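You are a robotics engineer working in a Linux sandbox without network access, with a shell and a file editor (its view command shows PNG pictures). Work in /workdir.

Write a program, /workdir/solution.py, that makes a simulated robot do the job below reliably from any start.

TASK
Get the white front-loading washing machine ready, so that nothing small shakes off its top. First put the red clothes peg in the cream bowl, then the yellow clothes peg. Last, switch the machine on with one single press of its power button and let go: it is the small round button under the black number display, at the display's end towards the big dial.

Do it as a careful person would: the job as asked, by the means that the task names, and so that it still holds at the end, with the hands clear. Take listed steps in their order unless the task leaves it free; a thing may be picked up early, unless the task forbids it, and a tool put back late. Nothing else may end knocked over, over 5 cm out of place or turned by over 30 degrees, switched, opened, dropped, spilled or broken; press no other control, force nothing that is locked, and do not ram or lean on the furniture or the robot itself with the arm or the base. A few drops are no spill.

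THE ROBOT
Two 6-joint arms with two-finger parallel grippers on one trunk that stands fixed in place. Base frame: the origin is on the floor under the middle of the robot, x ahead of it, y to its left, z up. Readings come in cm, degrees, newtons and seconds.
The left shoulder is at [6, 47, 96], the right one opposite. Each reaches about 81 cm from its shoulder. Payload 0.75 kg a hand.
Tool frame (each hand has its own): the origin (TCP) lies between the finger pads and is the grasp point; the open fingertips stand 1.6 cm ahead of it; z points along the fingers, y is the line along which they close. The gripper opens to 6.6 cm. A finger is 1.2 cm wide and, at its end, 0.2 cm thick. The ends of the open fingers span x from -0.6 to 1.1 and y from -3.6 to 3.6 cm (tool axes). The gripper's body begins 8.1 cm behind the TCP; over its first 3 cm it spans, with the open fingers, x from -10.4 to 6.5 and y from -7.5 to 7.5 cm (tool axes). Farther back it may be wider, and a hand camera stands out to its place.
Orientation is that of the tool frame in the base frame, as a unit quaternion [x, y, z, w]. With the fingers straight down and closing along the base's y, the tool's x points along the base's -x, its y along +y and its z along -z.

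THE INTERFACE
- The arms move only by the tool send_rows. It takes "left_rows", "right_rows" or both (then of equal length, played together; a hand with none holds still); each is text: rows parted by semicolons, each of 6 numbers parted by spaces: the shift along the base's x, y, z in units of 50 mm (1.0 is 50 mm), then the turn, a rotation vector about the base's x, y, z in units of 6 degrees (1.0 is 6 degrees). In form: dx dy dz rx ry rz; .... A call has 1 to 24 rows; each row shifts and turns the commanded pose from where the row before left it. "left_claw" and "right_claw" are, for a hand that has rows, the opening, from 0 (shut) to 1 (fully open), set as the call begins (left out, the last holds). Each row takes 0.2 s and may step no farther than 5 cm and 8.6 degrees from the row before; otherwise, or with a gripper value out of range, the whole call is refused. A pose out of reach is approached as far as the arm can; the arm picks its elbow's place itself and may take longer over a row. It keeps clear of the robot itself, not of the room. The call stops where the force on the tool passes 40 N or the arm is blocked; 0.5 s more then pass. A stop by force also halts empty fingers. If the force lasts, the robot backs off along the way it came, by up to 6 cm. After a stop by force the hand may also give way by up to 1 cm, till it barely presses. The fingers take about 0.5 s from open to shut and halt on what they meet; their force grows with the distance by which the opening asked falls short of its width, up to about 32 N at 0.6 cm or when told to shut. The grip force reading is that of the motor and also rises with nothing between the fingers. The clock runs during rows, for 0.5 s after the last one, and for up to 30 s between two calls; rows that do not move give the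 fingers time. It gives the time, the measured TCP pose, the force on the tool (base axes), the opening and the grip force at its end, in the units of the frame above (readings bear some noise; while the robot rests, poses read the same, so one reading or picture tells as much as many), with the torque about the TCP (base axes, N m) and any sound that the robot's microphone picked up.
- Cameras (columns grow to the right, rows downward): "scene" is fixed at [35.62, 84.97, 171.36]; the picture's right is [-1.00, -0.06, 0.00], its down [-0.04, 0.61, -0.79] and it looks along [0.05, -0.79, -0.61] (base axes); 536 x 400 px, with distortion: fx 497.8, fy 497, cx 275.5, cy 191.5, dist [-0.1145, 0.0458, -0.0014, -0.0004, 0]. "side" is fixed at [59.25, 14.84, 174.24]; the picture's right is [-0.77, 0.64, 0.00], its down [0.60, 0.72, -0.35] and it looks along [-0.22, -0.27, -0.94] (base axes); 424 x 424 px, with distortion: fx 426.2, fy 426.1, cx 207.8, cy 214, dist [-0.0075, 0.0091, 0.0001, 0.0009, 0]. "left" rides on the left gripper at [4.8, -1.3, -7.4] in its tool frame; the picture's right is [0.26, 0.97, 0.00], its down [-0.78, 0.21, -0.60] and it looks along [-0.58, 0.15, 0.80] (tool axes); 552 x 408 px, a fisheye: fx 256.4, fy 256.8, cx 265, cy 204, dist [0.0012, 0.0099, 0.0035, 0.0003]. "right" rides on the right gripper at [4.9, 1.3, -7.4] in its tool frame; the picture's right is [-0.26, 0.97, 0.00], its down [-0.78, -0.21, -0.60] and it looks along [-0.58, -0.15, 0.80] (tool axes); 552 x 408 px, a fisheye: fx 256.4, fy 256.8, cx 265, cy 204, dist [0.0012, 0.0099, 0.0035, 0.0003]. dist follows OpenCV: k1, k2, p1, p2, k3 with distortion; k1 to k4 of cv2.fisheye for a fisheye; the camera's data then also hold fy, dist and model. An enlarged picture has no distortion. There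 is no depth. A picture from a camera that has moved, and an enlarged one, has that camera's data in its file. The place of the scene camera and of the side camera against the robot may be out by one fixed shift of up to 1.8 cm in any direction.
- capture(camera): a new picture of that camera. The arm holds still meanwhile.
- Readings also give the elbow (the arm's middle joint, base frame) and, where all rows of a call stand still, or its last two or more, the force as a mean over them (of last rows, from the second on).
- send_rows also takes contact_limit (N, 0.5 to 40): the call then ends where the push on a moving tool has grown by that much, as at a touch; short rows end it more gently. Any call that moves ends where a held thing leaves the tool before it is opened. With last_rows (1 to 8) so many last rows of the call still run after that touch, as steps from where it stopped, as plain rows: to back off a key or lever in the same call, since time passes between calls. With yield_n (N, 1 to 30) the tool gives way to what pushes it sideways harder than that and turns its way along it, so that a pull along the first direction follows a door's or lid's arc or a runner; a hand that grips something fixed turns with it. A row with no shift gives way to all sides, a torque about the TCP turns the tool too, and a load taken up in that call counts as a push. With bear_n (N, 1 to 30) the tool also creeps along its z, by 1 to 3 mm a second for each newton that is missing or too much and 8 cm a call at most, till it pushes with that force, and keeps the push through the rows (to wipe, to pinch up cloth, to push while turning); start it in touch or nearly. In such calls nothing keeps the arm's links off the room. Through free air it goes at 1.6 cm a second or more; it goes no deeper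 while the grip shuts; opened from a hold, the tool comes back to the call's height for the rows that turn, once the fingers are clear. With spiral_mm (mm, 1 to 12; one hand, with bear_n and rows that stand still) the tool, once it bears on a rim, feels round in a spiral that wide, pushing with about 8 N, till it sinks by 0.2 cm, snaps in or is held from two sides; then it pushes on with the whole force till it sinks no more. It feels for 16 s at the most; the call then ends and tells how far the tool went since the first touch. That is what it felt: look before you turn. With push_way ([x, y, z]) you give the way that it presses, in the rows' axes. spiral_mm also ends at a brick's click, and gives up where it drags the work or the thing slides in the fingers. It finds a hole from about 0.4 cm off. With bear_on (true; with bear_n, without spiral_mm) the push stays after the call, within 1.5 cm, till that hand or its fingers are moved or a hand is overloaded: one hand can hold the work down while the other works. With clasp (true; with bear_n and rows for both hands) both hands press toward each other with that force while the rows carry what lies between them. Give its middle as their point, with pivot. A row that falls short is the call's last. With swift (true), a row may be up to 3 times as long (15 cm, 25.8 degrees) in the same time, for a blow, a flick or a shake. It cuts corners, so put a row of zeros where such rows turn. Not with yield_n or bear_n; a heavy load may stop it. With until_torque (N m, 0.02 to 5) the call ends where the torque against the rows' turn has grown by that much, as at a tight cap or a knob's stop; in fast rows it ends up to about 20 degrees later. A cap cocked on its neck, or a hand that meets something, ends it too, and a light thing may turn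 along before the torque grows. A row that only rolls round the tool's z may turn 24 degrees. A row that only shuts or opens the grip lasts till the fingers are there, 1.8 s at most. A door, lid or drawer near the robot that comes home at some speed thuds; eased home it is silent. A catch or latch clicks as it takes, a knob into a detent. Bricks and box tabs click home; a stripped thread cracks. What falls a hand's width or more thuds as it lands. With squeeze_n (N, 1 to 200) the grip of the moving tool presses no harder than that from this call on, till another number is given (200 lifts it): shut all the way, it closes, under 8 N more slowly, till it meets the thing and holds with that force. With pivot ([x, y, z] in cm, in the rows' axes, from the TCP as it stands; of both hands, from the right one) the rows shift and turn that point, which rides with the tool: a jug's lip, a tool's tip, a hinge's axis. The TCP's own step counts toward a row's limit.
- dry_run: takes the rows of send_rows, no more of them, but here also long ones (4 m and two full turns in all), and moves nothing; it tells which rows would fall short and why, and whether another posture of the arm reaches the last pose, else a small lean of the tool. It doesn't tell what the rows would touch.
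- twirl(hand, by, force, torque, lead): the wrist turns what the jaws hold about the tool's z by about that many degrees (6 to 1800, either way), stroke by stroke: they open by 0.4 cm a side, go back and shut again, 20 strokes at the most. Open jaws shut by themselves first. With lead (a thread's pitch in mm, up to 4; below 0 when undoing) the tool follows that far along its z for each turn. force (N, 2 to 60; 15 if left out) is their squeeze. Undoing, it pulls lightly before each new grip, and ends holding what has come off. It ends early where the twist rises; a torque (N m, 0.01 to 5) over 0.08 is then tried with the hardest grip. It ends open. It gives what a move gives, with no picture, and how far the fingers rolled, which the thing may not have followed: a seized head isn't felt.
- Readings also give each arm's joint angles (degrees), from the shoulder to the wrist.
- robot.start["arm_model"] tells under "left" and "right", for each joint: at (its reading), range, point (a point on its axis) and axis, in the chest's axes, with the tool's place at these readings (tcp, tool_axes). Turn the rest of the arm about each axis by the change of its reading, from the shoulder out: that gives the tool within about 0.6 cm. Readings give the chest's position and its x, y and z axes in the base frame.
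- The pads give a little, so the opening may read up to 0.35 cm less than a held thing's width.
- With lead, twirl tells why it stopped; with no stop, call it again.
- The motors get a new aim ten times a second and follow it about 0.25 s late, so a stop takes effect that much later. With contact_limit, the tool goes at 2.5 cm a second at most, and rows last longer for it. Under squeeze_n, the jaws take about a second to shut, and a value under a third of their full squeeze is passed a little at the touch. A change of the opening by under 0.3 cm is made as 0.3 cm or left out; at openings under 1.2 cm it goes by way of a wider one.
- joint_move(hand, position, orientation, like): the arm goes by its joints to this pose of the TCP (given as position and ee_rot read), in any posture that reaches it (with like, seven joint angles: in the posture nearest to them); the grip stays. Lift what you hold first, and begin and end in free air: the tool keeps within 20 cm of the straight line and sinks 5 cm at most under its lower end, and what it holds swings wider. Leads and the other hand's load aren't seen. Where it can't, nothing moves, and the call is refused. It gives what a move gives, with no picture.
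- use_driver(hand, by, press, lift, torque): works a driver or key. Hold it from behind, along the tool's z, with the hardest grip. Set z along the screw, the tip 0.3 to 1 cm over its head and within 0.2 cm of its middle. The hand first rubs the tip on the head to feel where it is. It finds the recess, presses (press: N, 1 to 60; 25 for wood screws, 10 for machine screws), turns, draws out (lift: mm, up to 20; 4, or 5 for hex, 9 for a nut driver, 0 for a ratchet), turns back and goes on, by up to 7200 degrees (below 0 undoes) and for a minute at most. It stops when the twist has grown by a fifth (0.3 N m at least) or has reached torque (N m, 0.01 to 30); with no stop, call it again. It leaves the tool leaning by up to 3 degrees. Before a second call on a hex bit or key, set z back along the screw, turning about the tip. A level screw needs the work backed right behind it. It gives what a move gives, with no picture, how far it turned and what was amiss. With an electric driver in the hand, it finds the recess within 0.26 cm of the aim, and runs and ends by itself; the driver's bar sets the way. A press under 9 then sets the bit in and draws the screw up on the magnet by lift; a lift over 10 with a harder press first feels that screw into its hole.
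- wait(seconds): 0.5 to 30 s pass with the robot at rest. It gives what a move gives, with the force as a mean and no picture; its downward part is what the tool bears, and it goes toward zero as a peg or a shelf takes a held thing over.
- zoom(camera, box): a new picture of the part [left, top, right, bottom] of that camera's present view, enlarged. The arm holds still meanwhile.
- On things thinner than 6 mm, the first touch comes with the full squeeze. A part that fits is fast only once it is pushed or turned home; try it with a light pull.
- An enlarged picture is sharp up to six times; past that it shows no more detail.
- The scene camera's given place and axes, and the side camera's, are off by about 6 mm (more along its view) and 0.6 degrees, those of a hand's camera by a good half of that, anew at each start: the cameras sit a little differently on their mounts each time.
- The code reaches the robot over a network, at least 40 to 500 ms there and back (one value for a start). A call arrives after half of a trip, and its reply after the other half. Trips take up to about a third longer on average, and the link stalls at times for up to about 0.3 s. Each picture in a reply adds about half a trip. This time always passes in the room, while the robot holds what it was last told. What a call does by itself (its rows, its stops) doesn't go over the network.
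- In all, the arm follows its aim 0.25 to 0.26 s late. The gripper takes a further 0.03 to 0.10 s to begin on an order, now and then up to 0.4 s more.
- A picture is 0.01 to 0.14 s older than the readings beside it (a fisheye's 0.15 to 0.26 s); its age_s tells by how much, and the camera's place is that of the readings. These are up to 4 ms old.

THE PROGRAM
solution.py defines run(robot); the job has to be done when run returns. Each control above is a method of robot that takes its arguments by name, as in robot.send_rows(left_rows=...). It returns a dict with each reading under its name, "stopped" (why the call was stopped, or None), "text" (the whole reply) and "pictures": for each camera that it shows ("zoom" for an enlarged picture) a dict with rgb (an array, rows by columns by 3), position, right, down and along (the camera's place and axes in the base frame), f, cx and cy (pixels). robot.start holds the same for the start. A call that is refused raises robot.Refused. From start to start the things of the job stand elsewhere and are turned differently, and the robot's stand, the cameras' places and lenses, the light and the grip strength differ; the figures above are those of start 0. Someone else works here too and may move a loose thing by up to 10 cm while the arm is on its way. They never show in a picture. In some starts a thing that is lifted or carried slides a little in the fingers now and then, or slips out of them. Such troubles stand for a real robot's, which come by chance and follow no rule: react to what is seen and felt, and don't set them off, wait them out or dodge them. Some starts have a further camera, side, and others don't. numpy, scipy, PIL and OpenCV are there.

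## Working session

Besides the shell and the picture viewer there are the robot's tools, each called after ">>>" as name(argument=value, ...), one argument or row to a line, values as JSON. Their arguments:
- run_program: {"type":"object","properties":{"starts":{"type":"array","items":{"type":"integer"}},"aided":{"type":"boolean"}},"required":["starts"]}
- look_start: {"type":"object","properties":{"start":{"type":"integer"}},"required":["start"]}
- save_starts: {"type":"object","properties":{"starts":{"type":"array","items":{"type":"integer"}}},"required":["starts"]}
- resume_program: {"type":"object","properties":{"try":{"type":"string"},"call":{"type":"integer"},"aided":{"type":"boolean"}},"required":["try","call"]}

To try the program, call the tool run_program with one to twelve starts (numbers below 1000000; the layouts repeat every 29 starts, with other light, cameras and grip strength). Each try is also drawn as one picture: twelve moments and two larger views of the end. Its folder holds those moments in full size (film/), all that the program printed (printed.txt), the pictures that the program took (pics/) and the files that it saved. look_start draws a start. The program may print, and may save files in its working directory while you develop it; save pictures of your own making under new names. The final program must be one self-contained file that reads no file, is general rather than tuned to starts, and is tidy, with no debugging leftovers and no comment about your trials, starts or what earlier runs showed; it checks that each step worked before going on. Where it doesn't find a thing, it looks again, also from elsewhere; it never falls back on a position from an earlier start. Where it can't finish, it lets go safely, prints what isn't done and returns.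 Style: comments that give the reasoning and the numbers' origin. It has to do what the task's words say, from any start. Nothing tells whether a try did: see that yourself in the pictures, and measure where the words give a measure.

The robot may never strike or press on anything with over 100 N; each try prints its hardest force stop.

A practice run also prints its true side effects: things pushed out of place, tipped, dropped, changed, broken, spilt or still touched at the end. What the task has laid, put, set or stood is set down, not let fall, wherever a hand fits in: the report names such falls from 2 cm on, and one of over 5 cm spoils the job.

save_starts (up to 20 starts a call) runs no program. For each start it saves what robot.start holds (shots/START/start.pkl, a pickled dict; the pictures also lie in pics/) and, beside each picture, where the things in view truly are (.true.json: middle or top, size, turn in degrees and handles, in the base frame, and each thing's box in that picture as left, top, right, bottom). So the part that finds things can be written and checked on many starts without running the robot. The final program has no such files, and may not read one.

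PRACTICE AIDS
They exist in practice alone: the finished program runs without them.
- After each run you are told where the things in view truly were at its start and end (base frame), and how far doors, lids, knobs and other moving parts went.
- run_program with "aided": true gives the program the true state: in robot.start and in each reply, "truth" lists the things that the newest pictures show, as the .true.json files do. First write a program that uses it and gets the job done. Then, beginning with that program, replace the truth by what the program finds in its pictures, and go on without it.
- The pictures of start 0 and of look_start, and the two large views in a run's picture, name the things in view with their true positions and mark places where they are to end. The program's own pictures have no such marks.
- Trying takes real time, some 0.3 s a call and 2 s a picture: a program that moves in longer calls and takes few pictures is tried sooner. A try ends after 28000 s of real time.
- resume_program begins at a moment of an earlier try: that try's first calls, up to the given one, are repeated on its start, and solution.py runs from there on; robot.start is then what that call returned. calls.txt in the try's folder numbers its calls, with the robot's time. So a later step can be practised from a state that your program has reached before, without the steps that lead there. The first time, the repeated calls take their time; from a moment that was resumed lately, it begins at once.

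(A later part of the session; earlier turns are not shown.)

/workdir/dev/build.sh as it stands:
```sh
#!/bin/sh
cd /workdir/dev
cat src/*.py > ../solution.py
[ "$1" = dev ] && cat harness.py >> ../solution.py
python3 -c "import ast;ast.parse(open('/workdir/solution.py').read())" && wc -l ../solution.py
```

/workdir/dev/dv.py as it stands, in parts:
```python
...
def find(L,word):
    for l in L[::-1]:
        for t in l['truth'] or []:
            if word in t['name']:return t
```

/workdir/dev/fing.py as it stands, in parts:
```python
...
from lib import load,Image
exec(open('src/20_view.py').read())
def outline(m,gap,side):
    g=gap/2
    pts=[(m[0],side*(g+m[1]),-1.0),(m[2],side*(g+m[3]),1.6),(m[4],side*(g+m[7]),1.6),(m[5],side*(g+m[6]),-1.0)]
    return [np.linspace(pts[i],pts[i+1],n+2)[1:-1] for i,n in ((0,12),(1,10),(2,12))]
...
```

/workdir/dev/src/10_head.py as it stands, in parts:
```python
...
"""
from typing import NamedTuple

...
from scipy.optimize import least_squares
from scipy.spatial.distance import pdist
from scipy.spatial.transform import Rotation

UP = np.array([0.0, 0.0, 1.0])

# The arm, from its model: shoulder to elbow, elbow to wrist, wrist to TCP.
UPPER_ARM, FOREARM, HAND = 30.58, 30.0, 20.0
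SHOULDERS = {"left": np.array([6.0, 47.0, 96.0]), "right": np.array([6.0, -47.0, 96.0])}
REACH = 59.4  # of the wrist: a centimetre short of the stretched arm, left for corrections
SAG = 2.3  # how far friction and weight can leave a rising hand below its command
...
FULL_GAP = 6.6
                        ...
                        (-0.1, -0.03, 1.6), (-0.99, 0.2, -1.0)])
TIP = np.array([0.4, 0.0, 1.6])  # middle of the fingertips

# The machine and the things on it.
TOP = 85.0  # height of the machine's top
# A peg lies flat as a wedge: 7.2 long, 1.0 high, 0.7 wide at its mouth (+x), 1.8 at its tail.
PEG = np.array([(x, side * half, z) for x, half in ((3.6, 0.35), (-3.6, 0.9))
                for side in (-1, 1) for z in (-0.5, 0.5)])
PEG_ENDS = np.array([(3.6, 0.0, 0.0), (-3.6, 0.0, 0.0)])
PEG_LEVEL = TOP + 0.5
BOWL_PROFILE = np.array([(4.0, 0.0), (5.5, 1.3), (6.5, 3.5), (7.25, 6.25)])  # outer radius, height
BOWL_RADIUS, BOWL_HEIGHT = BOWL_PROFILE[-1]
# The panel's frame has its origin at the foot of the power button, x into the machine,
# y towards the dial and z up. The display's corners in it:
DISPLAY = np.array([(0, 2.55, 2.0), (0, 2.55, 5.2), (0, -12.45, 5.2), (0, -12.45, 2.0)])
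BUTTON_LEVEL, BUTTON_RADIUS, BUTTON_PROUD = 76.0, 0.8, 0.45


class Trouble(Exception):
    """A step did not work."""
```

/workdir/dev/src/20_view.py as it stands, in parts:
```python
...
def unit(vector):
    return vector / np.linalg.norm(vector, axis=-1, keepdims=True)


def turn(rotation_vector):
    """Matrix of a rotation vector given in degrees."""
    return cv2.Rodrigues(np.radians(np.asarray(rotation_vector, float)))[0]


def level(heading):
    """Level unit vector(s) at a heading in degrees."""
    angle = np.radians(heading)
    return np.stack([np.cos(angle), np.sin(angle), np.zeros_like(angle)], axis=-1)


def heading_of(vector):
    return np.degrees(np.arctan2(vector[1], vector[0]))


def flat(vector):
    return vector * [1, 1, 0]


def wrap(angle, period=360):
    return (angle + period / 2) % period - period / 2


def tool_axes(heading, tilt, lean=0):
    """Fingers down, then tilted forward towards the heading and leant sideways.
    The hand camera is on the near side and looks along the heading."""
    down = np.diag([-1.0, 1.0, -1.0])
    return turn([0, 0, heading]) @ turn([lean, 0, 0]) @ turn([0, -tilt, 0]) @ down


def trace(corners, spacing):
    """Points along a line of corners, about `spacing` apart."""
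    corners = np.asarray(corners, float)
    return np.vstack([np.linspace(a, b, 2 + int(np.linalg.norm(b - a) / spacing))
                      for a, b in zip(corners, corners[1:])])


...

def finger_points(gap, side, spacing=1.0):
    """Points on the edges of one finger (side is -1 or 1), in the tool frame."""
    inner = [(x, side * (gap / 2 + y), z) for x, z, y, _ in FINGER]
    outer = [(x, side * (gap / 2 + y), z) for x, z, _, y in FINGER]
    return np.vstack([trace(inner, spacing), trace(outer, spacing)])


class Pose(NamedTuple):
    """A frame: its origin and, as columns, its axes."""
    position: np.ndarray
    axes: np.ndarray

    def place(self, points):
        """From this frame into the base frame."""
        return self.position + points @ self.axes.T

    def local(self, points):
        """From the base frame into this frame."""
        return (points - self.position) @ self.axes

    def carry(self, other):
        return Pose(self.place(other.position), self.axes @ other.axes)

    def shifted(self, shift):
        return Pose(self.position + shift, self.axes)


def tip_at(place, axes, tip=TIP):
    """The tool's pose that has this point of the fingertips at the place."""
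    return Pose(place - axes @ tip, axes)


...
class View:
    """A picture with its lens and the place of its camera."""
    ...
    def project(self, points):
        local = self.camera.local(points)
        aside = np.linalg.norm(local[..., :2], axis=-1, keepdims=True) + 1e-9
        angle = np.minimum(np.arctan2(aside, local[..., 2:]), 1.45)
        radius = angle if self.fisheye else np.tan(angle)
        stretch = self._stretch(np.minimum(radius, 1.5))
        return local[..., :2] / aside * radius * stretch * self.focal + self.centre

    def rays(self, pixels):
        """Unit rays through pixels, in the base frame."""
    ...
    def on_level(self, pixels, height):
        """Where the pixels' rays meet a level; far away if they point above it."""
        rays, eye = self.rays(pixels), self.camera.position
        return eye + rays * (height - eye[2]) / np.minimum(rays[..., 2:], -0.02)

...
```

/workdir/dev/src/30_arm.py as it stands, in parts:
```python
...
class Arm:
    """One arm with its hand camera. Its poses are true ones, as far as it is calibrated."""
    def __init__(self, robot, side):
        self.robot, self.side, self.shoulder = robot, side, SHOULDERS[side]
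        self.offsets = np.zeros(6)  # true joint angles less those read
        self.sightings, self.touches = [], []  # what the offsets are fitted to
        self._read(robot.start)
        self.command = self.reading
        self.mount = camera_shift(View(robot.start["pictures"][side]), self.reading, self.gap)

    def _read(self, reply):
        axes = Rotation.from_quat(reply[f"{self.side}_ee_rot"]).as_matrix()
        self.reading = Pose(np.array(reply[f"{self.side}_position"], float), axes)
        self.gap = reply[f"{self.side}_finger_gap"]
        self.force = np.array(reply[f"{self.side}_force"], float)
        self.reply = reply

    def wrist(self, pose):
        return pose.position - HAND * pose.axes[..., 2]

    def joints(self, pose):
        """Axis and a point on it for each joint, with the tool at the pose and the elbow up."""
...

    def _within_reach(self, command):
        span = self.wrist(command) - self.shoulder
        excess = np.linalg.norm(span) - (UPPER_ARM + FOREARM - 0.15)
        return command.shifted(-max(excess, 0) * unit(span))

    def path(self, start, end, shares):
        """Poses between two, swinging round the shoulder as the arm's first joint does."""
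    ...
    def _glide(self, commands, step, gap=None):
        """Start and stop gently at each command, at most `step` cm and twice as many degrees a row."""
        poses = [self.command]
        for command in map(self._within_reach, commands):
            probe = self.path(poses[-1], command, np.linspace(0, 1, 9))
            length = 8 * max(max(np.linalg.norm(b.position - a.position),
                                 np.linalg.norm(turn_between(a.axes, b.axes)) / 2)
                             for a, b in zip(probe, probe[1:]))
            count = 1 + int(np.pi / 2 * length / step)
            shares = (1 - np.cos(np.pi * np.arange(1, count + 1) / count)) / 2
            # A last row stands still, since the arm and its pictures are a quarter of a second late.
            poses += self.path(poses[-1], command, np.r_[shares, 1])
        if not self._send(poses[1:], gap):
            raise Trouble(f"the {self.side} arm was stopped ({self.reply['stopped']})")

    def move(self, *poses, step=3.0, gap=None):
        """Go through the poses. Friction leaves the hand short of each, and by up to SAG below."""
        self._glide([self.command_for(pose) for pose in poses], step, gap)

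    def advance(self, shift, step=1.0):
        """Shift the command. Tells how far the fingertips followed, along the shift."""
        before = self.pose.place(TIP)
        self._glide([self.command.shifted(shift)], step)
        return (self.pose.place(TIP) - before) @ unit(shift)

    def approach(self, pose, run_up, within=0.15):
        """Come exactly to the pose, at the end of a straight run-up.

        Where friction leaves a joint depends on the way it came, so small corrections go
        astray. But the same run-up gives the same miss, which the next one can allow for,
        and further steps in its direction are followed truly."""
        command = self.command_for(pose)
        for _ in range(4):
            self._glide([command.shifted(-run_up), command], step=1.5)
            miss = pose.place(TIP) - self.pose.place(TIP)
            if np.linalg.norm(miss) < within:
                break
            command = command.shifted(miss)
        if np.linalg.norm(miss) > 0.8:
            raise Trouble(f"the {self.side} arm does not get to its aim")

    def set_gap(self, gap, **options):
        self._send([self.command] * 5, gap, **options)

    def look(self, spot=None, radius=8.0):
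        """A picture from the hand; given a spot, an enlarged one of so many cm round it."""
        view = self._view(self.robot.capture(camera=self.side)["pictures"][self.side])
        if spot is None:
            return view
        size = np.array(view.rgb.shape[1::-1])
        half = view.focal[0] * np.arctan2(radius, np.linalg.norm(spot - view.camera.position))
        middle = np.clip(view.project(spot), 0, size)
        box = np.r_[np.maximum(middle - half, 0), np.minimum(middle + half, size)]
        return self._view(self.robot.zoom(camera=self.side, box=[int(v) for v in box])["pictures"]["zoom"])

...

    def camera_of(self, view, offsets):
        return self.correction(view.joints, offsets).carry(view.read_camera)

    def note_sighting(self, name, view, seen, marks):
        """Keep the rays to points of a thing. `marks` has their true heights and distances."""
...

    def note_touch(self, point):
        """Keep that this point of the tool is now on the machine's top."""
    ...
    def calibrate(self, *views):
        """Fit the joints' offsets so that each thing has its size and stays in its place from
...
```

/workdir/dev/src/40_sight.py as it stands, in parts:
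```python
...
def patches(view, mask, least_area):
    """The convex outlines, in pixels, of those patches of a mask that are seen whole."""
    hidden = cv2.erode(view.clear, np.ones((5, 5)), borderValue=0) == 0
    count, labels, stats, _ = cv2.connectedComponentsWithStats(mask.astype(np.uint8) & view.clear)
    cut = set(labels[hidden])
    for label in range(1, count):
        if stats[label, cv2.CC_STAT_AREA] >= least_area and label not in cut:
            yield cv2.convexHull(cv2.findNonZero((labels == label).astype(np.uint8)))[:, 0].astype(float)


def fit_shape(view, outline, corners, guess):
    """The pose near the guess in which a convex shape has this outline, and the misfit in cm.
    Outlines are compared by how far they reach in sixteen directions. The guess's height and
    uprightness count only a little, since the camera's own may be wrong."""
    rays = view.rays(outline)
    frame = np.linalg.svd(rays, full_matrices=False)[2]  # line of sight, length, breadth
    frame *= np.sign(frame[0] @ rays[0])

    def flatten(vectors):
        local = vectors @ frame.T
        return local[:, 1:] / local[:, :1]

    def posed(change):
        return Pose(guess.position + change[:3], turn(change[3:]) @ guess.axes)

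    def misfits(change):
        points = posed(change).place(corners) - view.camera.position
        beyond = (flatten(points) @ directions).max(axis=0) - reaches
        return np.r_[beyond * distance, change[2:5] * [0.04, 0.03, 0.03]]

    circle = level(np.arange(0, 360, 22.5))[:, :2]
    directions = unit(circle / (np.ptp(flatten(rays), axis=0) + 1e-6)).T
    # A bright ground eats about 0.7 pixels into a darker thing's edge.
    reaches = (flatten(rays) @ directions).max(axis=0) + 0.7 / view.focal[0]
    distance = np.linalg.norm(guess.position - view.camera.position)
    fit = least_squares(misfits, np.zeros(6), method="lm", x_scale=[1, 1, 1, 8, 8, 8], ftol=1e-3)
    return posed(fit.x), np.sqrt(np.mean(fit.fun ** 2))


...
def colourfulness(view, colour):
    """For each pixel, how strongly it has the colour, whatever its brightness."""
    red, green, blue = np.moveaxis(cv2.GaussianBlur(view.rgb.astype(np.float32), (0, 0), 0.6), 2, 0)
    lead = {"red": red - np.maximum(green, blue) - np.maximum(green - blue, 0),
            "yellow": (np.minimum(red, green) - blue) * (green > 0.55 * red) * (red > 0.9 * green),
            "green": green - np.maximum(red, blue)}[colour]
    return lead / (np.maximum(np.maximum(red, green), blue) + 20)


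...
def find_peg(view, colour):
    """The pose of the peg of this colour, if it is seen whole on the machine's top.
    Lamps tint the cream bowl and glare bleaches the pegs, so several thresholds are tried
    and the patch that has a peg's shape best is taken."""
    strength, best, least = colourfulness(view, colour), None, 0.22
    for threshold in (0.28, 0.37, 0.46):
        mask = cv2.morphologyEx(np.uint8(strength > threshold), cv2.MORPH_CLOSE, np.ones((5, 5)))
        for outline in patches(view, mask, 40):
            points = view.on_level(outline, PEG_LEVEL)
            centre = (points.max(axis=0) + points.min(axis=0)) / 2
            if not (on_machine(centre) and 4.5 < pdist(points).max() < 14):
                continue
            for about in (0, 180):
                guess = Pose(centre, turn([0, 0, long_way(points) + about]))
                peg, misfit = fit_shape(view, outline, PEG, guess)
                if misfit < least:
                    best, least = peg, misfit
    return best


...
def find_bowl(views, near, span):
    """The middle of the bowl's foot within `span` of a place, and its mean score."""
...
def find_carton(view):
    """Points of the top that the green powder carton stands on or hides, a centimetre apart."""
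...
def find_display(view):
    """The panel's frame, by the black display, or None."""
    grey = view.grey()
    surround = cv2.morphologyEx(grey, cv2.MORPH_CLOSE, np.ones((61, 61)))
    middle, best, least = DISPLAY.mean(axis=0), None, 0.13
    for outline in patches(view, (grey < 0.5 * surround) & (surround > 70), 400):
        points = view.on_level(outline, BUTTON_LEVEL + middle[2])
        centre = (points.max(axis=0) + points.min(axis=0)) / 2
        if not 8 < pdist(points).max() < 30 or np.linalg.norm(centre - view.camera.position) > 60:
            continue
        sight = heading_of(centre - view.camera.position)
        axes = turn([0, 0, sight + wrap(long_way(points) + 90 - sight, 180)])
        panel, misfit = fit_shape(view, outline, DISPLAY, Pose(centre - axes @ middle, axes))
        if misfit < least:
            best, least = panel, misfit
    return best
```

View /tmp/a.png

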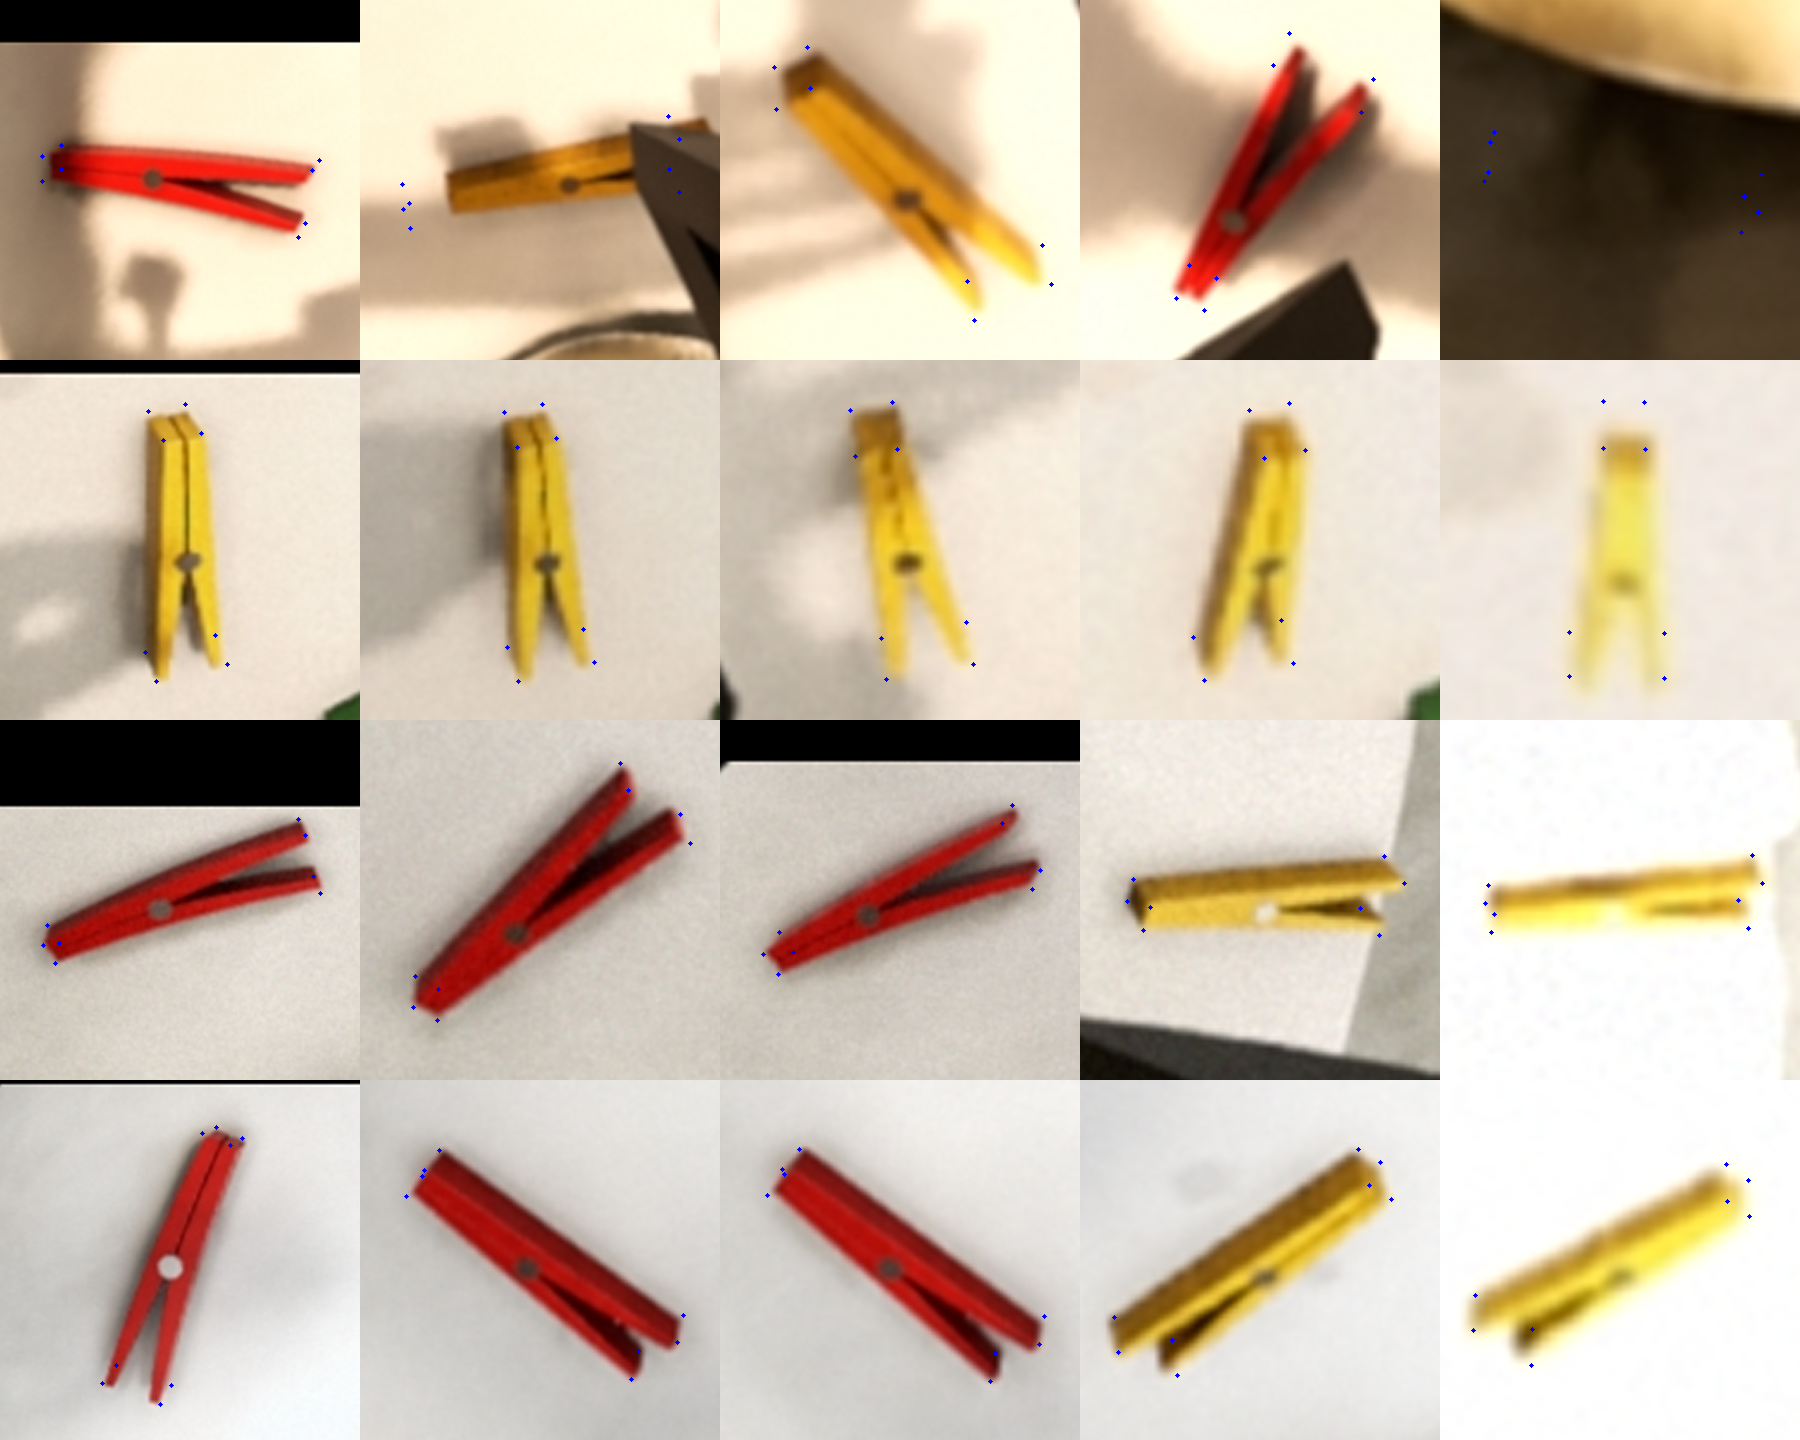

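```bash
cd /workdir/dev; python3 - <<'EOF'
s=open('src/10_head.py').read()
s=s.replace('''TIP = np.array([0.4, 0.0, 1.6])  # middle of the fingertips
''','''TIP = np.array([0.4, 0.0, 1.6])  # middle of the fingertips
PINCH = np.array([0.6, 0.0, 0.9])  # middle of the part that holds a thing 1 cm high
# The rest of the right hand: outlines in x and z, each with the y from and to which it reaches.
HAND_PARTS = [([(-2.6, -7), (3.2, -7), (3.2, -9.7), (-2.6, -9.7)], (-7.5, 7.5)),  # the fingers' rail
              ([(4.7, -7.7), (5.75, -6.85), (6.6, -7.9), (5, -9)], (-0.3, 2.9)),  # the camera
              ([(-10.4, -9.5), (-2.6, -9.5), (-2.6, -13), (-10.4, -13)], (-2.5, 2.5)),  # a bracket
              ([(-3.5, -9.7), (3.5, -9.7), (3.5, -22), (-3.5, -22)], (-3.5, 3.5))]  # the wrist
''')
s=s.replace('''BOWL_RADIUS, BOWL_HEIGHT = BOWL_PROFILE[-1]
''','''BOWL_RADIUS, BOWL_HEIGHT = BOWL_PROFILE[-1]
CARTON_HEIGHT = 25.0
# The wall cupboard over the machine: its underside, and the heading of its front, which
# passes 17 cm or more to the right of the right shoulder.
CUPBOARD_LEVEL, CUPBOARD_HEADING, CUPBOARD_ASIDE = 121.0, 45.0, 17.0
''')
s=s.replace("from scipy.spatial.distance","from scipy.spatial import cKDTree\nfrom scipy.spatial.distance").replace("from typing","from itertools import product\nfrom typing")
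open('src/10_head.py','w').write(s)

s=open('src/20_view.py').read()
s=s.replace('''def finger_points(gap, side, spacing=1.0):''','''def finger_points(gap, side, spacing=0.6):''')
s=s.replace('''class Pose(NamedTuple):''','''def part_points(outline, reach):
    """Points on the edges of one of HAND_PARTS."""
    faces = [trace([(x, y, z) for x, z in outline + outline[:1]], 1.2) for y in reach]
    return np.vstack(faces + [trace([(x, y, z) for y in reach], 1.2) for x, z in outline])


HAND_BODY = np.vstack([part_points(*part) for part in HAND_PARTS])


class Pose(NamedTuple):''')
open('src/20_view.py','w').write(s)

s=open('src/30_arm.py').read()
a=s.index('    def look(');b=s.index('    def camera_of')
s=s[:a]+'''    def look(self):
        return self._view(self.robot.capture(camera=self.side)["pictures"][self.side])

    def zoom(self, view, spot, radius):
        """An enlarged picture of so many cm round a spot of the present view."""
        size = np.array(view.rgb.shape[1::-1])
        half = view.focal[0] * np.arctan2(radius, np.linalg.norm(spot - view.camera.position))
        middle = np.clip(view.project(spot), 0, size)
        box = np.r_[np.maximum(middle - half, 0), np.minimum(middle + half, size)].astype(int)
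        return self._view(self.robot.zoom(camera=self.side, box=box.tolist())["pictures"]["zoom"])

    def _view(self, picture):
        view = View(picture)
        view.joints = self.joints(self.reading)
        view.read_camera = view.camera.shifted(self.reading.axes @ self.mount)
        view.camera = self.camera_of(view, self.offsets)
        for part in (finger_points(self.gap, -1), finger_points(self.gap, 1), self.held):
            points = self.pose.place(part)
            ahead = points[view.camera.local(points)[:, 2] > 1.5]
            if len(ahead):
                hull = cv2.convexHull(view.project(ahead).astype(np.int32))
                cv2.fillConvexPoly(view.clear, hull, 0)
        return view

'''+s[b:]
s=s.replace('''        self._read(robot.start)
''','''        self.held = NOTHING  # points of what the fingers hold, in the tool frame
        self.clicks = 0
        self._read(robot.start)
''')
s=s.replace('''        self.force = np.array(reply[f"{self.side}_force"], float)
''','''        self.clicks += "click" in str(reply.get("heard"))
''')
s=s.replace('''    def _within_reach(self, command):
        span = self.wrist(command) - self.shoulder
        excess = np.linalg.norm(span) - (UPPER_ARM + FOREARM - 0.15)
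        return command.shifted(-max(excess, 0) * unit(span))
''','''    def stretch(self, pose):
        return np.linalg.norm(self.wrist(pose) - self.shoulder)

    def within_reach(self, pose, reach=REACH):
        """The pose, drawn back level towards the shoulder if the wrist is beyond this reach."""
        span = self.wrist(pose) - self.shoulder
        excess = np.linalg.norm(flat(span)) - np.sqrt(reach ** 2 - span[2] ** 2)
        return pose.shifted(-max(excess, 0) * unit(flat(span)))
''')
s=s.replace('''        for command in map(self._within_reach, commands):
''','''        for command in commands:
            command = self.within_reach(command, UPPER_ARM + FOREARM - 0.15)
''')
s=s.replace("def approach(self, pose, run_up, within=0.15):","def approach(self, pose, run_up, within=0.15, gap=None):").replace("command], step=1.5)","command], 1.5, gap)")
open('src/30_arm.py','w').write(s)
s=open('src/10_head.py').read()
s=s.replace("UP = np.array([0.0, 0.0, 1.0])\n","UP = np.array([0.0, 0.0, 1.0])\nNOTHING = np.empty((0, 3))\n")
open('src/10_head.py','w').write(s)

s=open('src/40_sight.py').read()
s=s.replace("np.ones((5, 5)), borderValue=0)","np.ones((9, 9)), borderValue=0)")
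s=s.replace("def fit_shape(view, outline, corners, guess):","def fit_shape(view, outline, corners, guess, eaten):")
s=s.replace('''uprightness count only a little, since the camera's own may be wrong."""''','''uprightness count only a little, since the camera's own may be wrong. `eaten` is how
    many pixels blur and glare take off the outline."""''')
s=s.replace('''    # A bright ground eats about 0.7 pixels into a darker thing's edge.
''','').replace("+ 0.7 / view.focal[0]","+ eaten / view.focal[0]")
s=s.replace("PEG, guess)","PEG, guess, eaten=1.5)").replace("Pose(centre - axes @ middle, axes))","Pose(centre - axes @ middle, axes), eaten=0.7)")
s=s.replace("blue) + 20)","blue) + 35)").replace("(0.28, 0.37, 0.46)","(0.25, 0.33, 0.41)")
s=s.replace("                if misfit < least:\n                    best, least = peg, misfit","                if misfit < least and view.rays(outline)[:, 2].max() < -0.2:\n                    best, least = peg, misfit")
open('src/40_sight.py','w').write(s)
EOF
cat > src/50_pegs.py <<'EOF'
# ---------------------------------------------------------------- the machine's top

def around_right(radius, azimuth, height, tilt, veer=0):
    """A pose by its distance and azimuth from the right shoulder."""
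    place = flat(SHOULDERS["right"]) + radius * level(azimuth) + height * UP
    return Pose(place, tool_axes(azimuth + veer, tilt))


def azimuth_of(place):
    return heading_of(place - SHOULDERS["right"])


# Looks over the top, from postures unlike enough to tell the joints' offsets apart. They are
# high enough for a hand that is 3 cm off, and higher still only beside the cupboard.
SURVEY = [around_right(38, 45, 106, 15), around_right(44, 48, 101, 40, -35),
          around_right(45, 38, 103, 47, 0), around_right(44, 27, 99, 35, 25),
          around_right(47, 22, 99, 50, -5)]
FURTHER_SURVEY = [around_right(52, 28, 98, 25, -20), around_right(52, 42, 99, 35, 15),
                  around_right(55, 33, 100, 52, 0), around_right(34, 36, 98, 20, -15)]
# Folded in this far, the arm swings past the cupboard's corner.
TUCKED = 35.0, 96.0, 45.0  # radius, height, tilt


class Worktop:
    """What the right arm knows of the things on the machine."""

    def __init__(self, arm):
        self.arm = arm
        self.pegs = {}  # of those outside the bowl: colour to pose
        self.handled = {"red": 0, "yellow": 0}  # how often the hand has been at each
        self.in_bowl = []
        self.bowl = None
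        self.views, self.carton = [], None

    def observe(self, colours):
        """Look, calibrate on the pegs, and bring the places up to date. Tells which were seen."""
        arm, view, seen = self.arm, self.arm.look(), {}
        for colour in colours:
            peg = find_peg(view, colour)
            if peg is not None and not self.over_bowl(peg.position):
                close = arm.zoom(view, peg.position, 6.0)
                peg = find_peg(close, colour)
                if peg is not None:
                    seen[colour] = close, close.project(peg.place(PEG_ENDS))
                    arm.note_sighting((colour, self.handled[colour]), close, peg.place(PEG_ENDS),
                                      PEG_ENDS + PEG_LEVEL * UP)
        self.views = self.views[-7:] + [view]
        arm.calibrate(*self.views, *(close for close, _ in seen.values()))
        for colour, (close, pixels) in seen.items():
            mouth, tail = close.on_level(pixels, PEG_LEVEL)
            self.pegs[colour] = Pose((mouth + tail) / 2, turn([0, 0, heading_of(mouth - tail)]))
        carton = np.vstack([find_carton(view) for view in self.views])
        self.carton = cKDTree(carton[:, :2]) if len(carton) else None
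        return seen

    def over_bowl(self, place):
        return self.bowl is not None and np.linalg.norm(flat(place - self.bowl)) < BOWL_PROFILE[0, 0] + 1

    def floor(self, points, but=None):
        """How low each point may be lowered for the bowl, the carton and the other peg."""
        # The bowl's wall, thickened by 0.8 cm each way for the errors of sight and motion.
        height = np.interp(np.linalg.norm(flat(points - self.bowl), axis=-1),
                           [3.1, 4.4, 5.4, 6.1, 8.05, 8.1], [0.9, 2.0, 4.0, 6.9, 6.9, -np.inf])
        if self.carton is not None:
            near = self.carton.query(points[..., :2], distance_upper_bound=2.0)[0] < 2.0
            height[near] = CARTON_HEIGHT + 2
        for colour, peg in self.pegs.items():
            if colour != but:
                near = np.all(np.abs(peg.local(points)[..., :2]) < [4.0, 1.3], axis=-1)
                height[near] = np.maximum(height[near], 1.4)
        return TOP + height

    def headroom(self, pose, gap, but=None):
        """How far the hand, with what it holds, could sink from the pose."""
        body = pose.place(HAND_BODY)
        rest = pose.place(np.vstack([finger_points(gap, -1), finger_points(gap, 1), self.arm.held]))
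        return min(np.min(body[:, 2] - np.maximum(self.floor(body, but), TOP + 0.8)),
                   np.min(rest[:, 2] - self.floor(rest, but)))

    def under_cupboard(self, pose):
        """Whether hand and forearm (3.5 cm in radius) stay 1.5 cm clear of the cupboard."""
        (_, elbow), (_, wrist) = self.arm.joints(pose)[2:4]
        points = np.vstack([pose.place(HAND_BODY), np.linspace(elbow, wrist, 12) + 3.5 * UP])
        aside = (points - self.arm.shoulder) @ level(CUPBOARD_HEADING - 90)
        return not np.any((aside > CUPBOARD_ASIDE - 2.5) & (points[:, 2] > CUPBOARD_LEVEL - 1.5))

    def travel(self, pose, gap=None):
        """Go to the pose by the lowest way that is free even if the arm sags."""
        arm = self.arm
        for lift, back in ((None, 0), (0, 0), (3, 0), (6, 0), (0, 10), (4, 10), (0, 20), (6, 20)):
            stops = [arm.pose, pose]
            if lift is not None:
                height = max(stop.position[2] for stop in stops) + lift
                stops[1:1] = [arm.within_reach(stop.shifted(
                    (height - stop.position[2]) * UP - back * level(azimuth_of(stop.position))))
                    for stop in stops]
            legs = list(zip(stops, stops[1:]))
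            # Going straight up from where the hand is, or down to a checked pose, needs no room to sag.
            if all(self.under_cupboard(step) and (
                    self.headroom(step, max(gap or 0, arm.gap)) > SAG - 0.6
                    or np.linalg.norm(flat(start.position - end.position)) < 1.5 and len(legs) > 1
                    and start is not stops[1])
                   for start, end in legs for step in arm.path(start, end, np.linspace(0.1, 1, 10))):
                return arm.move(*stops[1:], gap=gap)
        raise Trouble("no free way for the right hand")

    def survey(self, colour):
        """Look over the top until the peg and the bowl are found."""
        wanted = [other for other in self.handled if other not in self.in_bowl]
        self.pegs.pop(colour, None)
        for count, pose in enumerate(SURVEY + FURTHER_SURVEY, 1):
            if self.bowl is None:
                self.arm.move(pose, gap=FULL_GAP)
            else:
                self.travel(pose, FULL_GAP)
            self.observe(wanted)
            if count >= len(SURVEY):
                finds = [find_bowl([view], around_right(68, 30, TOP, 0).position, 28) for view in self.views]
                print("bowl finds", [(f[0][:2], round(f[1], 2)) for f in finds])
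                bowl, score = max(finds, key=lambda find: find[1])
                if score > 0.35:
                    self.bowl = bowl
                if self.bowl is not None and colour in self.pegs:
                    return
        raise Trouble("the bowl was not found" if self.bowl is None else f"the {colour} peg was not found")

    def sight_bowl(self):
        """Measure the bowl from just in front of it; follow it if it has been moved."""
        arm = self.arm
        for before, height, tilt in ((6, 11, 40), (6, 11, 40), (16, 14, 55), (6, 11, 40), (6, 11, 40)):
            azimuth = azimuth_of(self.bowl)
            height += max(0, -np.min(Pose(-TIP @ tool_axes(0, tilt).T, tool_axes(0, tilt)).place(
                np.vstack([arm.held, TIP]))[:, 2]) - 1.5)
            place = self.bowl - before * level(azimuth) + height * UP
            self.travel(arm.within_reach(tip_at(place, tool_axes(azimuth, tilt))),
                        None if len(arm.held) else FULL_GAP)
            view = arm.look()
            bowl, score = find_bowl([view], self.bowl, 13)
            print("bowl", self.bowl[:2], bowl[:2], round(score, 2))
            if score > 0.3:
                moved, self.bowl = np.linalg.norm(bowl - self.bowl), bowl
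                if moved < 3 and before < 10:
                    close = arm.zoom(view, bowl + 4 * UP, 10)
                    self.bowl, score = find_bowl([close], bowl, 1.2)
                    print("   zoom", self.bowl[:2], round(score, 2))
                    return close
        raise Trouble("the bowl was lost from sight")


# ---------------------------------------------------------------- the pegs

class Grasp(NamedTuple):
    """A way to take a peg, apart from where that lies."""
    along: float  # from the peg's middle towards its mouth
    twist: float  # the hand's heading less the peg's
    tilt: float
    lean: float
    gap: float

    def pose(self, peg):
        """With the fingertips on the top."""
        axes = tool_axes(heading_of(peg.axes[:, 0]) + self.twist, self.tilt, self.lean)
        pose = tip_at(peg.position + self.along * peg.axes[:, 0], axes, PINCH)
        return pose.shifted((TOP - pose.place(lowest_tip(axes, self.gap))[2]) * UP)


def lowest_tip(axes, gap):
    corners = np.array([(x, side * gap / 2, TIP[2]) for x in (-0.1, 0.89) for side in (-1, 1)])
    return corners[np.argmin(corners @ axes[2])]


LOW_HOVER, HIGH_HOVER = 4.0, 9.0


def choose_grasp(top, colour):
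    """The plainest grasp that is in reach and clear. Best is square across the peg's spring.
    A far peg that lies crosswise has to be taken askew: the fingers straighten it as they shut."""
    arm, peg, options = top.arm, top.pegs[colour], []
    for along, about, skew, tilt, lean, tight in product(
            (0.5, 1.8, -1.0, 2.8, -2.4), (0, 180), range(-50, 51, 5), range(0, 51, 5),
            (0, -6, 6, -12, 12), (0, 0.8)):
        veer = wrap(heading_of(peg.axes[:, 0]) + about + skew - azimuth_of(peg.position))
        if abs(veer) < 100:
            cost = (abs(skew) + 2.5 * abs(lean) + 0.25 * abs(tilt - 30) + 0.1 * abs(veer)
                    + 9 * abs(along - 0.5) + 10 * tight)
            options.append((cost, Grasp(along, about + skew, tilt, lean, 3.8 + 0.03 * abs(skew) - tight)))
    for _, grasp in sorted(options):
        pose = grasp.pose(peg)
        if (arm.stretch(pose.shifted(LOW_HOVER * UP)) < REACH and top.headroom(pose, grasp.gap, colour) >= 0
                and top.under_cupboard(pose.shifted(HIGH_HOVER * UP))):
            return grasp
    raise Trouble(f"the {colour} peg can't be reached")


def hover_over(top, colour):
    """Come down over the peg by looks, so that it is followed if someone moves it."""
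    arm, close = top.arm, False
    for _ in range(7):
        grasp, expected = choose_grasp(top, colour), top.pegs[colour]
        print("grasp", colour, expected.position[:2], round(heading_of(expected.axes[:, 0])), grasp)
        if close:
            arm.approach(grasp.pose(expected).shifted(LOW_HOVER * UP), -3 * UP, 0.6, grasp.gap)
        else:
            top.travel(arm.within_reach(grasp.pose(expected).shifted(HIGH_HOVER * UP)), FULL_GAP)
        if colour not in top.observe([colour]):
            raise Trouble(f"the {colour} peg is no longer where it was")
        peg = top.pegs[colour]
        still = np.linalg.norm(peg.position - expected.position) < 1.5 and abs(
            wrap(heading_of(peg.axes[:, 0]) - heading_of(expected.axes[:, 0]), 180)) < 12
        if close and still:
            if peg.axes[:, 0] @ expected.axes[:, 0] < 0:
                grasp = grasp._replace(twist=grasp.twist + 180)
            return grasp
        close = still
    raise Trouble(f"the {colour} peg does not stay in place")


def take(top, colour):
    arm = top.arm
    grasp = hover_over(top, colour)
    peg = top.pegs[colour]
    pose = grasp.pose(peg)
    arm.approach(pose.shifted(1.3 * UP), -3 * UP, 0.2)
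    top.handled[colour] += 1
    # Feel for the top: in free air each step is followed to within 0.1 cm.
    tip, lost = lowest_tip(pose.axes, grasp.gap), 0
    while lost < 0.22 and arm.pose.place(tip)[2] > TOP - 1.0:
        lost = max(0, lost + 0.25 - arm.advance(-0.3 * UP))
        print("   down", round(lost, 2), arm.pose.place(tip) - pose.place(tip), arm.reply["right_force"])
    if lost >= 0.22:
        arm.note_touch(tip)
        arm.advance(lost * UP)
    arm.set_gap(0)
    print("   shut", arm.gap, arm.reply["right_gripper_force"], arm.pose.place(tip) - pose.place(tip))
    if not 0.35 < arm.gap < 2.1:
        raise Trouble(f"the fingers missed the {colour} peg")
    # The shut fingers have turned the peg square to them.
    way = unit(np.cross(arm.pose.axes[:, 1], UP))
    way *= np.sign(way @ peg.axes[:, 0])
    middle = flat(arm.pose.place(PINCH)) - grasp.along * way + (arm.pose.place(tip)[2] + 0.5) * UP
    arm.held = arm.pose.local(Pose(middle, turn([0, 0, heading_of(way)])).place(PEG))
    del top.pegs[colour]
    arm.calibrate()
    arm.move(arm.pose.shifted((LOW_HOVER + SAG) * UP), step=1.5)
    check_hold(arm, colour)


def check_hold(arm, colour):
    print("   hold", arm.gap)
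    if arm.gap < 0.35:
        raise Trouble(f"the {colour} peg slipped out")


def choose_release(top, gap):
    """The pose in reach that has the peg lowest over the bowl's middle."""
    arm, best, least = top.arm, None, np.inf
    middle = arm.held.mean(axis=0)
    for tilt, veer, beyond in product(np.arange(15, 63, 2.5), (0, -20, 20), np.arange(-2, 2.1, 0.5)):
        heading = azimuth_of(top.bowl) + veer
        pose = tip_at(top.bowl + beyond * level(heading) + 10 * UP, tool_axes(heading, tilt), middle)
        # A peg that is in the bowl already lies 1 cm high.
        room = min(top.headroom(pose, gap), pose.place(arm.held)[:, 2].min() - TOP - 0.9 - 0.7 * len(top.in_bowl))
        pose = pose.shifted(-room * UP)
        cost = pose.place(middle)[2] + 0.15 * abs(beyond) + 0.01 * abs(veer)
        if cost < least and arm.stretch(pose.shifted(3 * UP)) < REACH + 0.3:
            best, least = pose, cost
    if best is None:
        raise Trouble("the bowl is out of reach")
    return best


def set_down(top, colour):
    arm = top.arm
    top.sight_bowl()
    check_hold(arm, colour)
    gap = arm.gap + 1.3
    pose = choose_release(top, gap)
    print("release", pose.place(arm.held.mean(axis=0)) - top.bowl, "tilt", round(np.degrees(np.arccos(-pose.axes[2, 2]))), round(arm.stretch(pose), 1))
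    lowest = pose.place(np.vstack([arm.held, TIP]))[:, 2].min()
    above = arm.within_reach(pose.shifted((TOP + BOWL_HEIGHT + 2.5 - lowest) * UP))
    top.travel(above)
    arm.approach(pose.shifted(3 * UP), -3 * UP, 0.2)
    arm.advance(-(arm.pose.position - pose.position)[2] * UP)
    print("   at", arm.pose.place(TIP) - pose.place(TIP))
    check_hold(arm, colour)
    arm.set_gap(gap)
    arm.held = NOTHING
    arm.move(above.shifted(SAG * UP), step=1.5)


def put_away(top, colour):
    if colour not in top.pegs:
        top.survey(colour)
    top.sight_bowl()
    take(top, colour)
    set_down(top, colour)
    top.in_bowl.append(colour)
    top.sight_bowl()


EOF
cat > src/90_run.py <<'EOF'
def run(robot):
    left, right = Arm(robot, "left"), Arm(robot, "right")
    left.move(Pose(np.array([28.0, 30.0, 106.0]), tool_axes(-40, 20)))
    radius, height, tilt = TUCKED
    azimuth = azimuth_of(right.pose.position)
    if azimuth < 25:
        right.move(around_right(radius, azimuth, height, tilt), around_right(radius, 45, height, tilt))
    top = Worktop(right)
    for colour in ("red", "yellow"):
        put_away(top, colour)
        print("offsets", right.offsets)
EOF
sed -i 's/        print("panel".*//' src/60_button.py; ./build.sh dev
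```

```text
997 ../solution.py
```

>>> run_program(
  starts=[0,1],
  aided=true,
)

```text
start 0: the program ran to its end; ended at 28 s after 24 calls; force stops 0; side effects: none; picture: runs/011_start0/film.png
truly, at the start (base frame, cm): clothes peg middle [51.2, -25.0, 85.5], turned 23.0 degrees; crumb bowl middle [66.3, -9.3, 88.2], turned 51.0 degrees; clothes peg middle [51.8, -5.5, 85.5], turned 17.0 degrees; clothes peg jaw middle [51.0, -24.2, 85.5], turned to -0.0 degrees (shut 0.0, open 14.0); clothes peg jaw middle [51.6, -4.7, 85.5], turned to -0.0 degrees (shut 0.0, open 14.0); washing machine start button middle [35.3, -11.9, 76.0], slid to -0.0 (shut 0.0, open 0.2); right laundry drawer middle [54.4, -43.1, 129.6], slid to 0.0 (shut 0.0, open 21.8); washing machine program dial middle [53.1, 7.0, 77.6], turned to 0.0 degrees (shut 0.0, open 315.0); washing powder box middle [69.1, 12.9, 97.5], turned -135.0 degrees
truly, at the end (base frame, cm): clothes peg middle [51.2, -25.0, 85.5], turned 23.0 degrees; crumb bowl middle [66.3, -9.3, 88.2], turned 51.0 degrees; clothes peg middle [51.8, -5.5, 85.5], turned 17.0 degrees; clothes peg jaw middle [51.0, -24.2, 85.5], turned to -0.0 degrees (shut 0.0, open 14.0); clothes peg jaw middle [51.6, -4.7, 85.5], turned to -0.0 degrees (shut 0.0, open 14.0); washing machine start button middle [35.3, -11.9, 76.0], slid to -0.0 (shut 0.0, open 0.2); washing machine program dial middle [53.1, 7.0, 77.6], turned to 0.0 degrees (shut 0.0, open 315.0); right laundry drawer middle [54.4, -43.1, 129.6], slid to 0.0 (shut 0.0, open 21.8); washing powder box middle [69.1, 12.9, 97.5], turned -135.0 degrees
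truly, parts that move: clothes peg jaw turns from 0 (shut) to 14 (open) degrees: -0 at the start, -0 to -0 on the way, -0 at the end; clothes peg jaw turns from 0 (shut) to 14 (open) degrees: -0 at the start, -0 to -0 on the way, -0 at the end; washing machine start button slides from 0 (shut) to 2 (open) mm: -0 at the start, -0 to -0 on the way, -0 at the end; right laundry drawer slides from 0 (shut) to 218 (open) mm: 0 at the start, 0 to 0 on the way, 0 at the end; washing machine program dial turns from 0 (shut) to 315 (open) degrees: 0 at the start, 0 to 0 on the way, 0 at the end; washing machine power button slides from 0 (shut) to 2 (open) mm: -0 at the start, -0 to -0 on the way, -0 at the end; washing machine soap drawer slides from 0 (shut) to 200 (open) mm: 0 at the start, 0 to 0 on the way, 0 at the end
bowl finds [(array([66.79, -9.8 ]), np.float32(0.43)), (array([66.74, -9.8 ]), np.float32(0.65)), (array([66.74, -9.8 ]), np.float32(0.65)), (array([66.89, -9.8 ]), np.float32(0.62)), (array([66.99, -9.8 ]), np.float32(0.61))]
bowl [66.74 -9.8 ] [66.74 -9.8 ] 0.71
   zoom [66.74 -9.8 ] 0.7
grasp red [ 51.29 -24.85] 23 Grasp(along=0.5, twist=0, tilt=30, lean=0, gap=3.8)
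Traceback (most recent call last):
  File "solution.py", line 994, in run
    try: _run0(spy)
         ~~~~~^^^^^
  File "solution.py", line 964, in run
    put_away(top, colour)
    ~~~~~~~~^^^^^^^^^^^^^
  File "solution.py", line 896, in put_away
    take(top, colour)
    ~~~~^^^^^^^^^^^^^
  File "solution.py", line 821, in take
    grasp = hover_over(top, colour)
  File "solution.py", line 807, in hover_over
    raise Trouble(f"the {colour} peg is no longer where it was")
<run_path>.Trouble: the red peg is no longer where it was

calls 24 views 16

start 1: the program ran to its end; ended at 37 s after 34 calls; force stops 0; side effects: none; picture: runs/011_start1/film.png
truly, at the start (base frame, cm): clothes peg middle [58.6, -29.4, 85.5], turned 135.0 degrees; crumb bowl middle [79.6, -29.3, 88.2], turned -51.0 degrees; clothes peg middle [66.5, -16.8, 85.5], turned 42.0 degrees; washing machine power button middle [42.7, -4.5, 76.0], slid to -0.0 (shut 0.0, open 0.2); right laundry drawer middle [54.4, -43.1, 129.6], slid to 0.0 (shut 0.0, open 21.8); clothes peg jaw middle [57.9, -29.8, 85.5], turned to -0.0 degrees (shut 0.0, open 14.0); washing machine start button middle [35.3, -11.9, 76.0], slid to -0.0 (shut 0.0, open 0.2); washing machine program dial middle [53.1, 7.0, 77.6], turned to 0.0 degrees (shut 0.0, open 315.0); clothes peg jaw middle [66.1, -16.1, 85.5], turned to -0.0 degrees (shut 0.0, open 14.0)
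truly, at the end (base frame, cm): clothes peg middle [58.6, -29.4, 85.5], turned 135.0 degrees; crumb bowl middle [79.6, -29.3, 88.2], turned -51.0 degrees; clothes peg middle [66.5, -16.8, 85.5], turned 42.0 degrees; washing machine power button middle [42.7, -4.5, 76.0], slid to -0.0 (shut 0.0, open 0.2); washing machine start button middle [35.3, -11.9, 76.0], slid to -0.0 (shut 0.0, open 0.2); clothes peg jaw middle [57.9, -29.8, 85.5], turned to -0.0 degrees (shut 0.0, open 14.0); clothes peg jaw middle [66.1, -16.1, 85.5], turned to -0.0 degrees (shut 0.0, open 14.0); right laundry drawer middle [54.4, -43.1, 129.6], slid to 0.0 (shut 0.0, open 21.8); washing machine program dial middle [53.1, 7.0, 77.6], turned to 0.0 degrees (shut 0.0, open 315.0)
truly, parts that move: washing machine power button slides from 0 (shut) to 2 (open) mm: -0 at the start, -0 to -0 on the way, -0 at the end; right laundry drawer slides from 0 (shut) to 218 (open) mm: 0 at the start, 0 to 0 on the way, 0 at the end; clothes peg jaw turns from 0 (shut) to 14 (open) degrees: -0 at the start, -0 to -0 on the way, -0 at the end; washing machine start button slides from 0 (shut) to 2 (open) mm: -0 at the start, -0 to -0 on the way, -0 at the end; washing machine program dial turns from 0 (shut) to 315 (open) degrees: 0 at the start, 0 to 0 on the way, 0 at the end; clothes peg jaw turns from 0 (shut) to 14 (open) degrees: -0 at the start, -0 to -0 on the way, -0 at the end; washing machine soap drawer slides from 0 (shut) to 200 (open) mm: 0 at the start, 0 to 0 on the way, 0 at the end
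bowl finds [(array([75.69, -9.8 ]), np.float32(0.22)), (array([ 79.64, -30.2 ]), np.float32(0.22)), (array([ 80.99, -30.2 ]), np.float32(0.3)), (array([75.04, -0.55]), np.float32(0.21)), (array([ 80.99, -29.7 ]), np.float32(0.26))]
bowl finds [(array([75.99, -9.65]), np.float32(0.22)), (array([ 79.79, -30.2 ]), np.float32(0.22)), (array([ 80.99, -30.2 ]), np.float32(0.3)), (array([74.89, -0.7 ]), np.float32(0.21)), (array([ 80.99, -29.7 ]), np.float32(0.26)), (array([ 80.44, -30.2 ]), np.float32(0.34))]
bowl finds [(array([75.69, -9.8 ]), np.float32(0.22)), (array([ 79.79, -30.2 ]), np.float32(0.22)), (array([ 80.99, -30.2 ]), np.float32(0.3)), (array([74.89, -0.7 ]), np.float32(0.21)), (array([ 80.99, -29.7 ]), np.float32(0.26)), (array([ 80.44, -30.2 ]), np.float32(0.34)), (array([ 69.04, -19.4 ]), np.float32(0.16))]
bowl finds [(array([76.09, -9.65]), np.float32(0.22)), (array([ 79.79, -30.2 ]), np.float32(0.22)), (array([ 80.99, -30.2 ]), np.float32(0.3)), (array([74.89, -0.7 ]), np.float32(0.21)), (array([ 80.99, -29.7 ]), np.float32(0.27)), (array([ 80.44, -30.2 ]), np.float32(0.34)), (array([ 53.94, -11.65]), np.float32(0.15)), (array([ 81.14, -30.3 ]), np.float32(0.32))]
bowl finds [(array([ 79.79, -30.2 ]), np.float32(0.22)), (array([ 80.99, -30.2 ]), np.float32(0.3)), (array([74.89, -0.7 ]), np.float32(0.21)), (array([ 81.24, -29.7 ]), np.float32(0.27)), (array([ 80.44, -30.2 ]), np.float32(0.35)), (array([ 53.94, -11.65]), np.float32(0.15)), (array([ 81.14, -30.3 ]), np.float32(0.32)), (array([ 80.94, -29.9 ]), np.float32(0.44))]
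Traceback (most recent call last):
  File "solution.py", line 994, in run
    try: _run0(spy)
         ~~~~~^^^^^
  File "solution.py", line 964, in run
    put_away(top, colour)
    ~~~~~~~~^^^^^^^^^^^^^
  File "solution.py", line 895, in put_away
    top.sight_bowl()
    ~~~~~~~~~~~~~~^^
  File "solution.py", line 736, in sight_bowl
    self.travel(arm.within_reach(tip_at(place, tool_axes(azimuth, tilt))),
    ~~~~~~~~~~~^^^^^^^^^^^^^^^^^^^^^^^^^^^^^^^^^^^^^^^^^^^^^^^^^^^^^^^^^^^
  File "solution.py", line 706, in travel
    raise Trouble("no free way for the right hand")
<run_path>.Trouble: no free way for the right hand

calls 34 views 24
```

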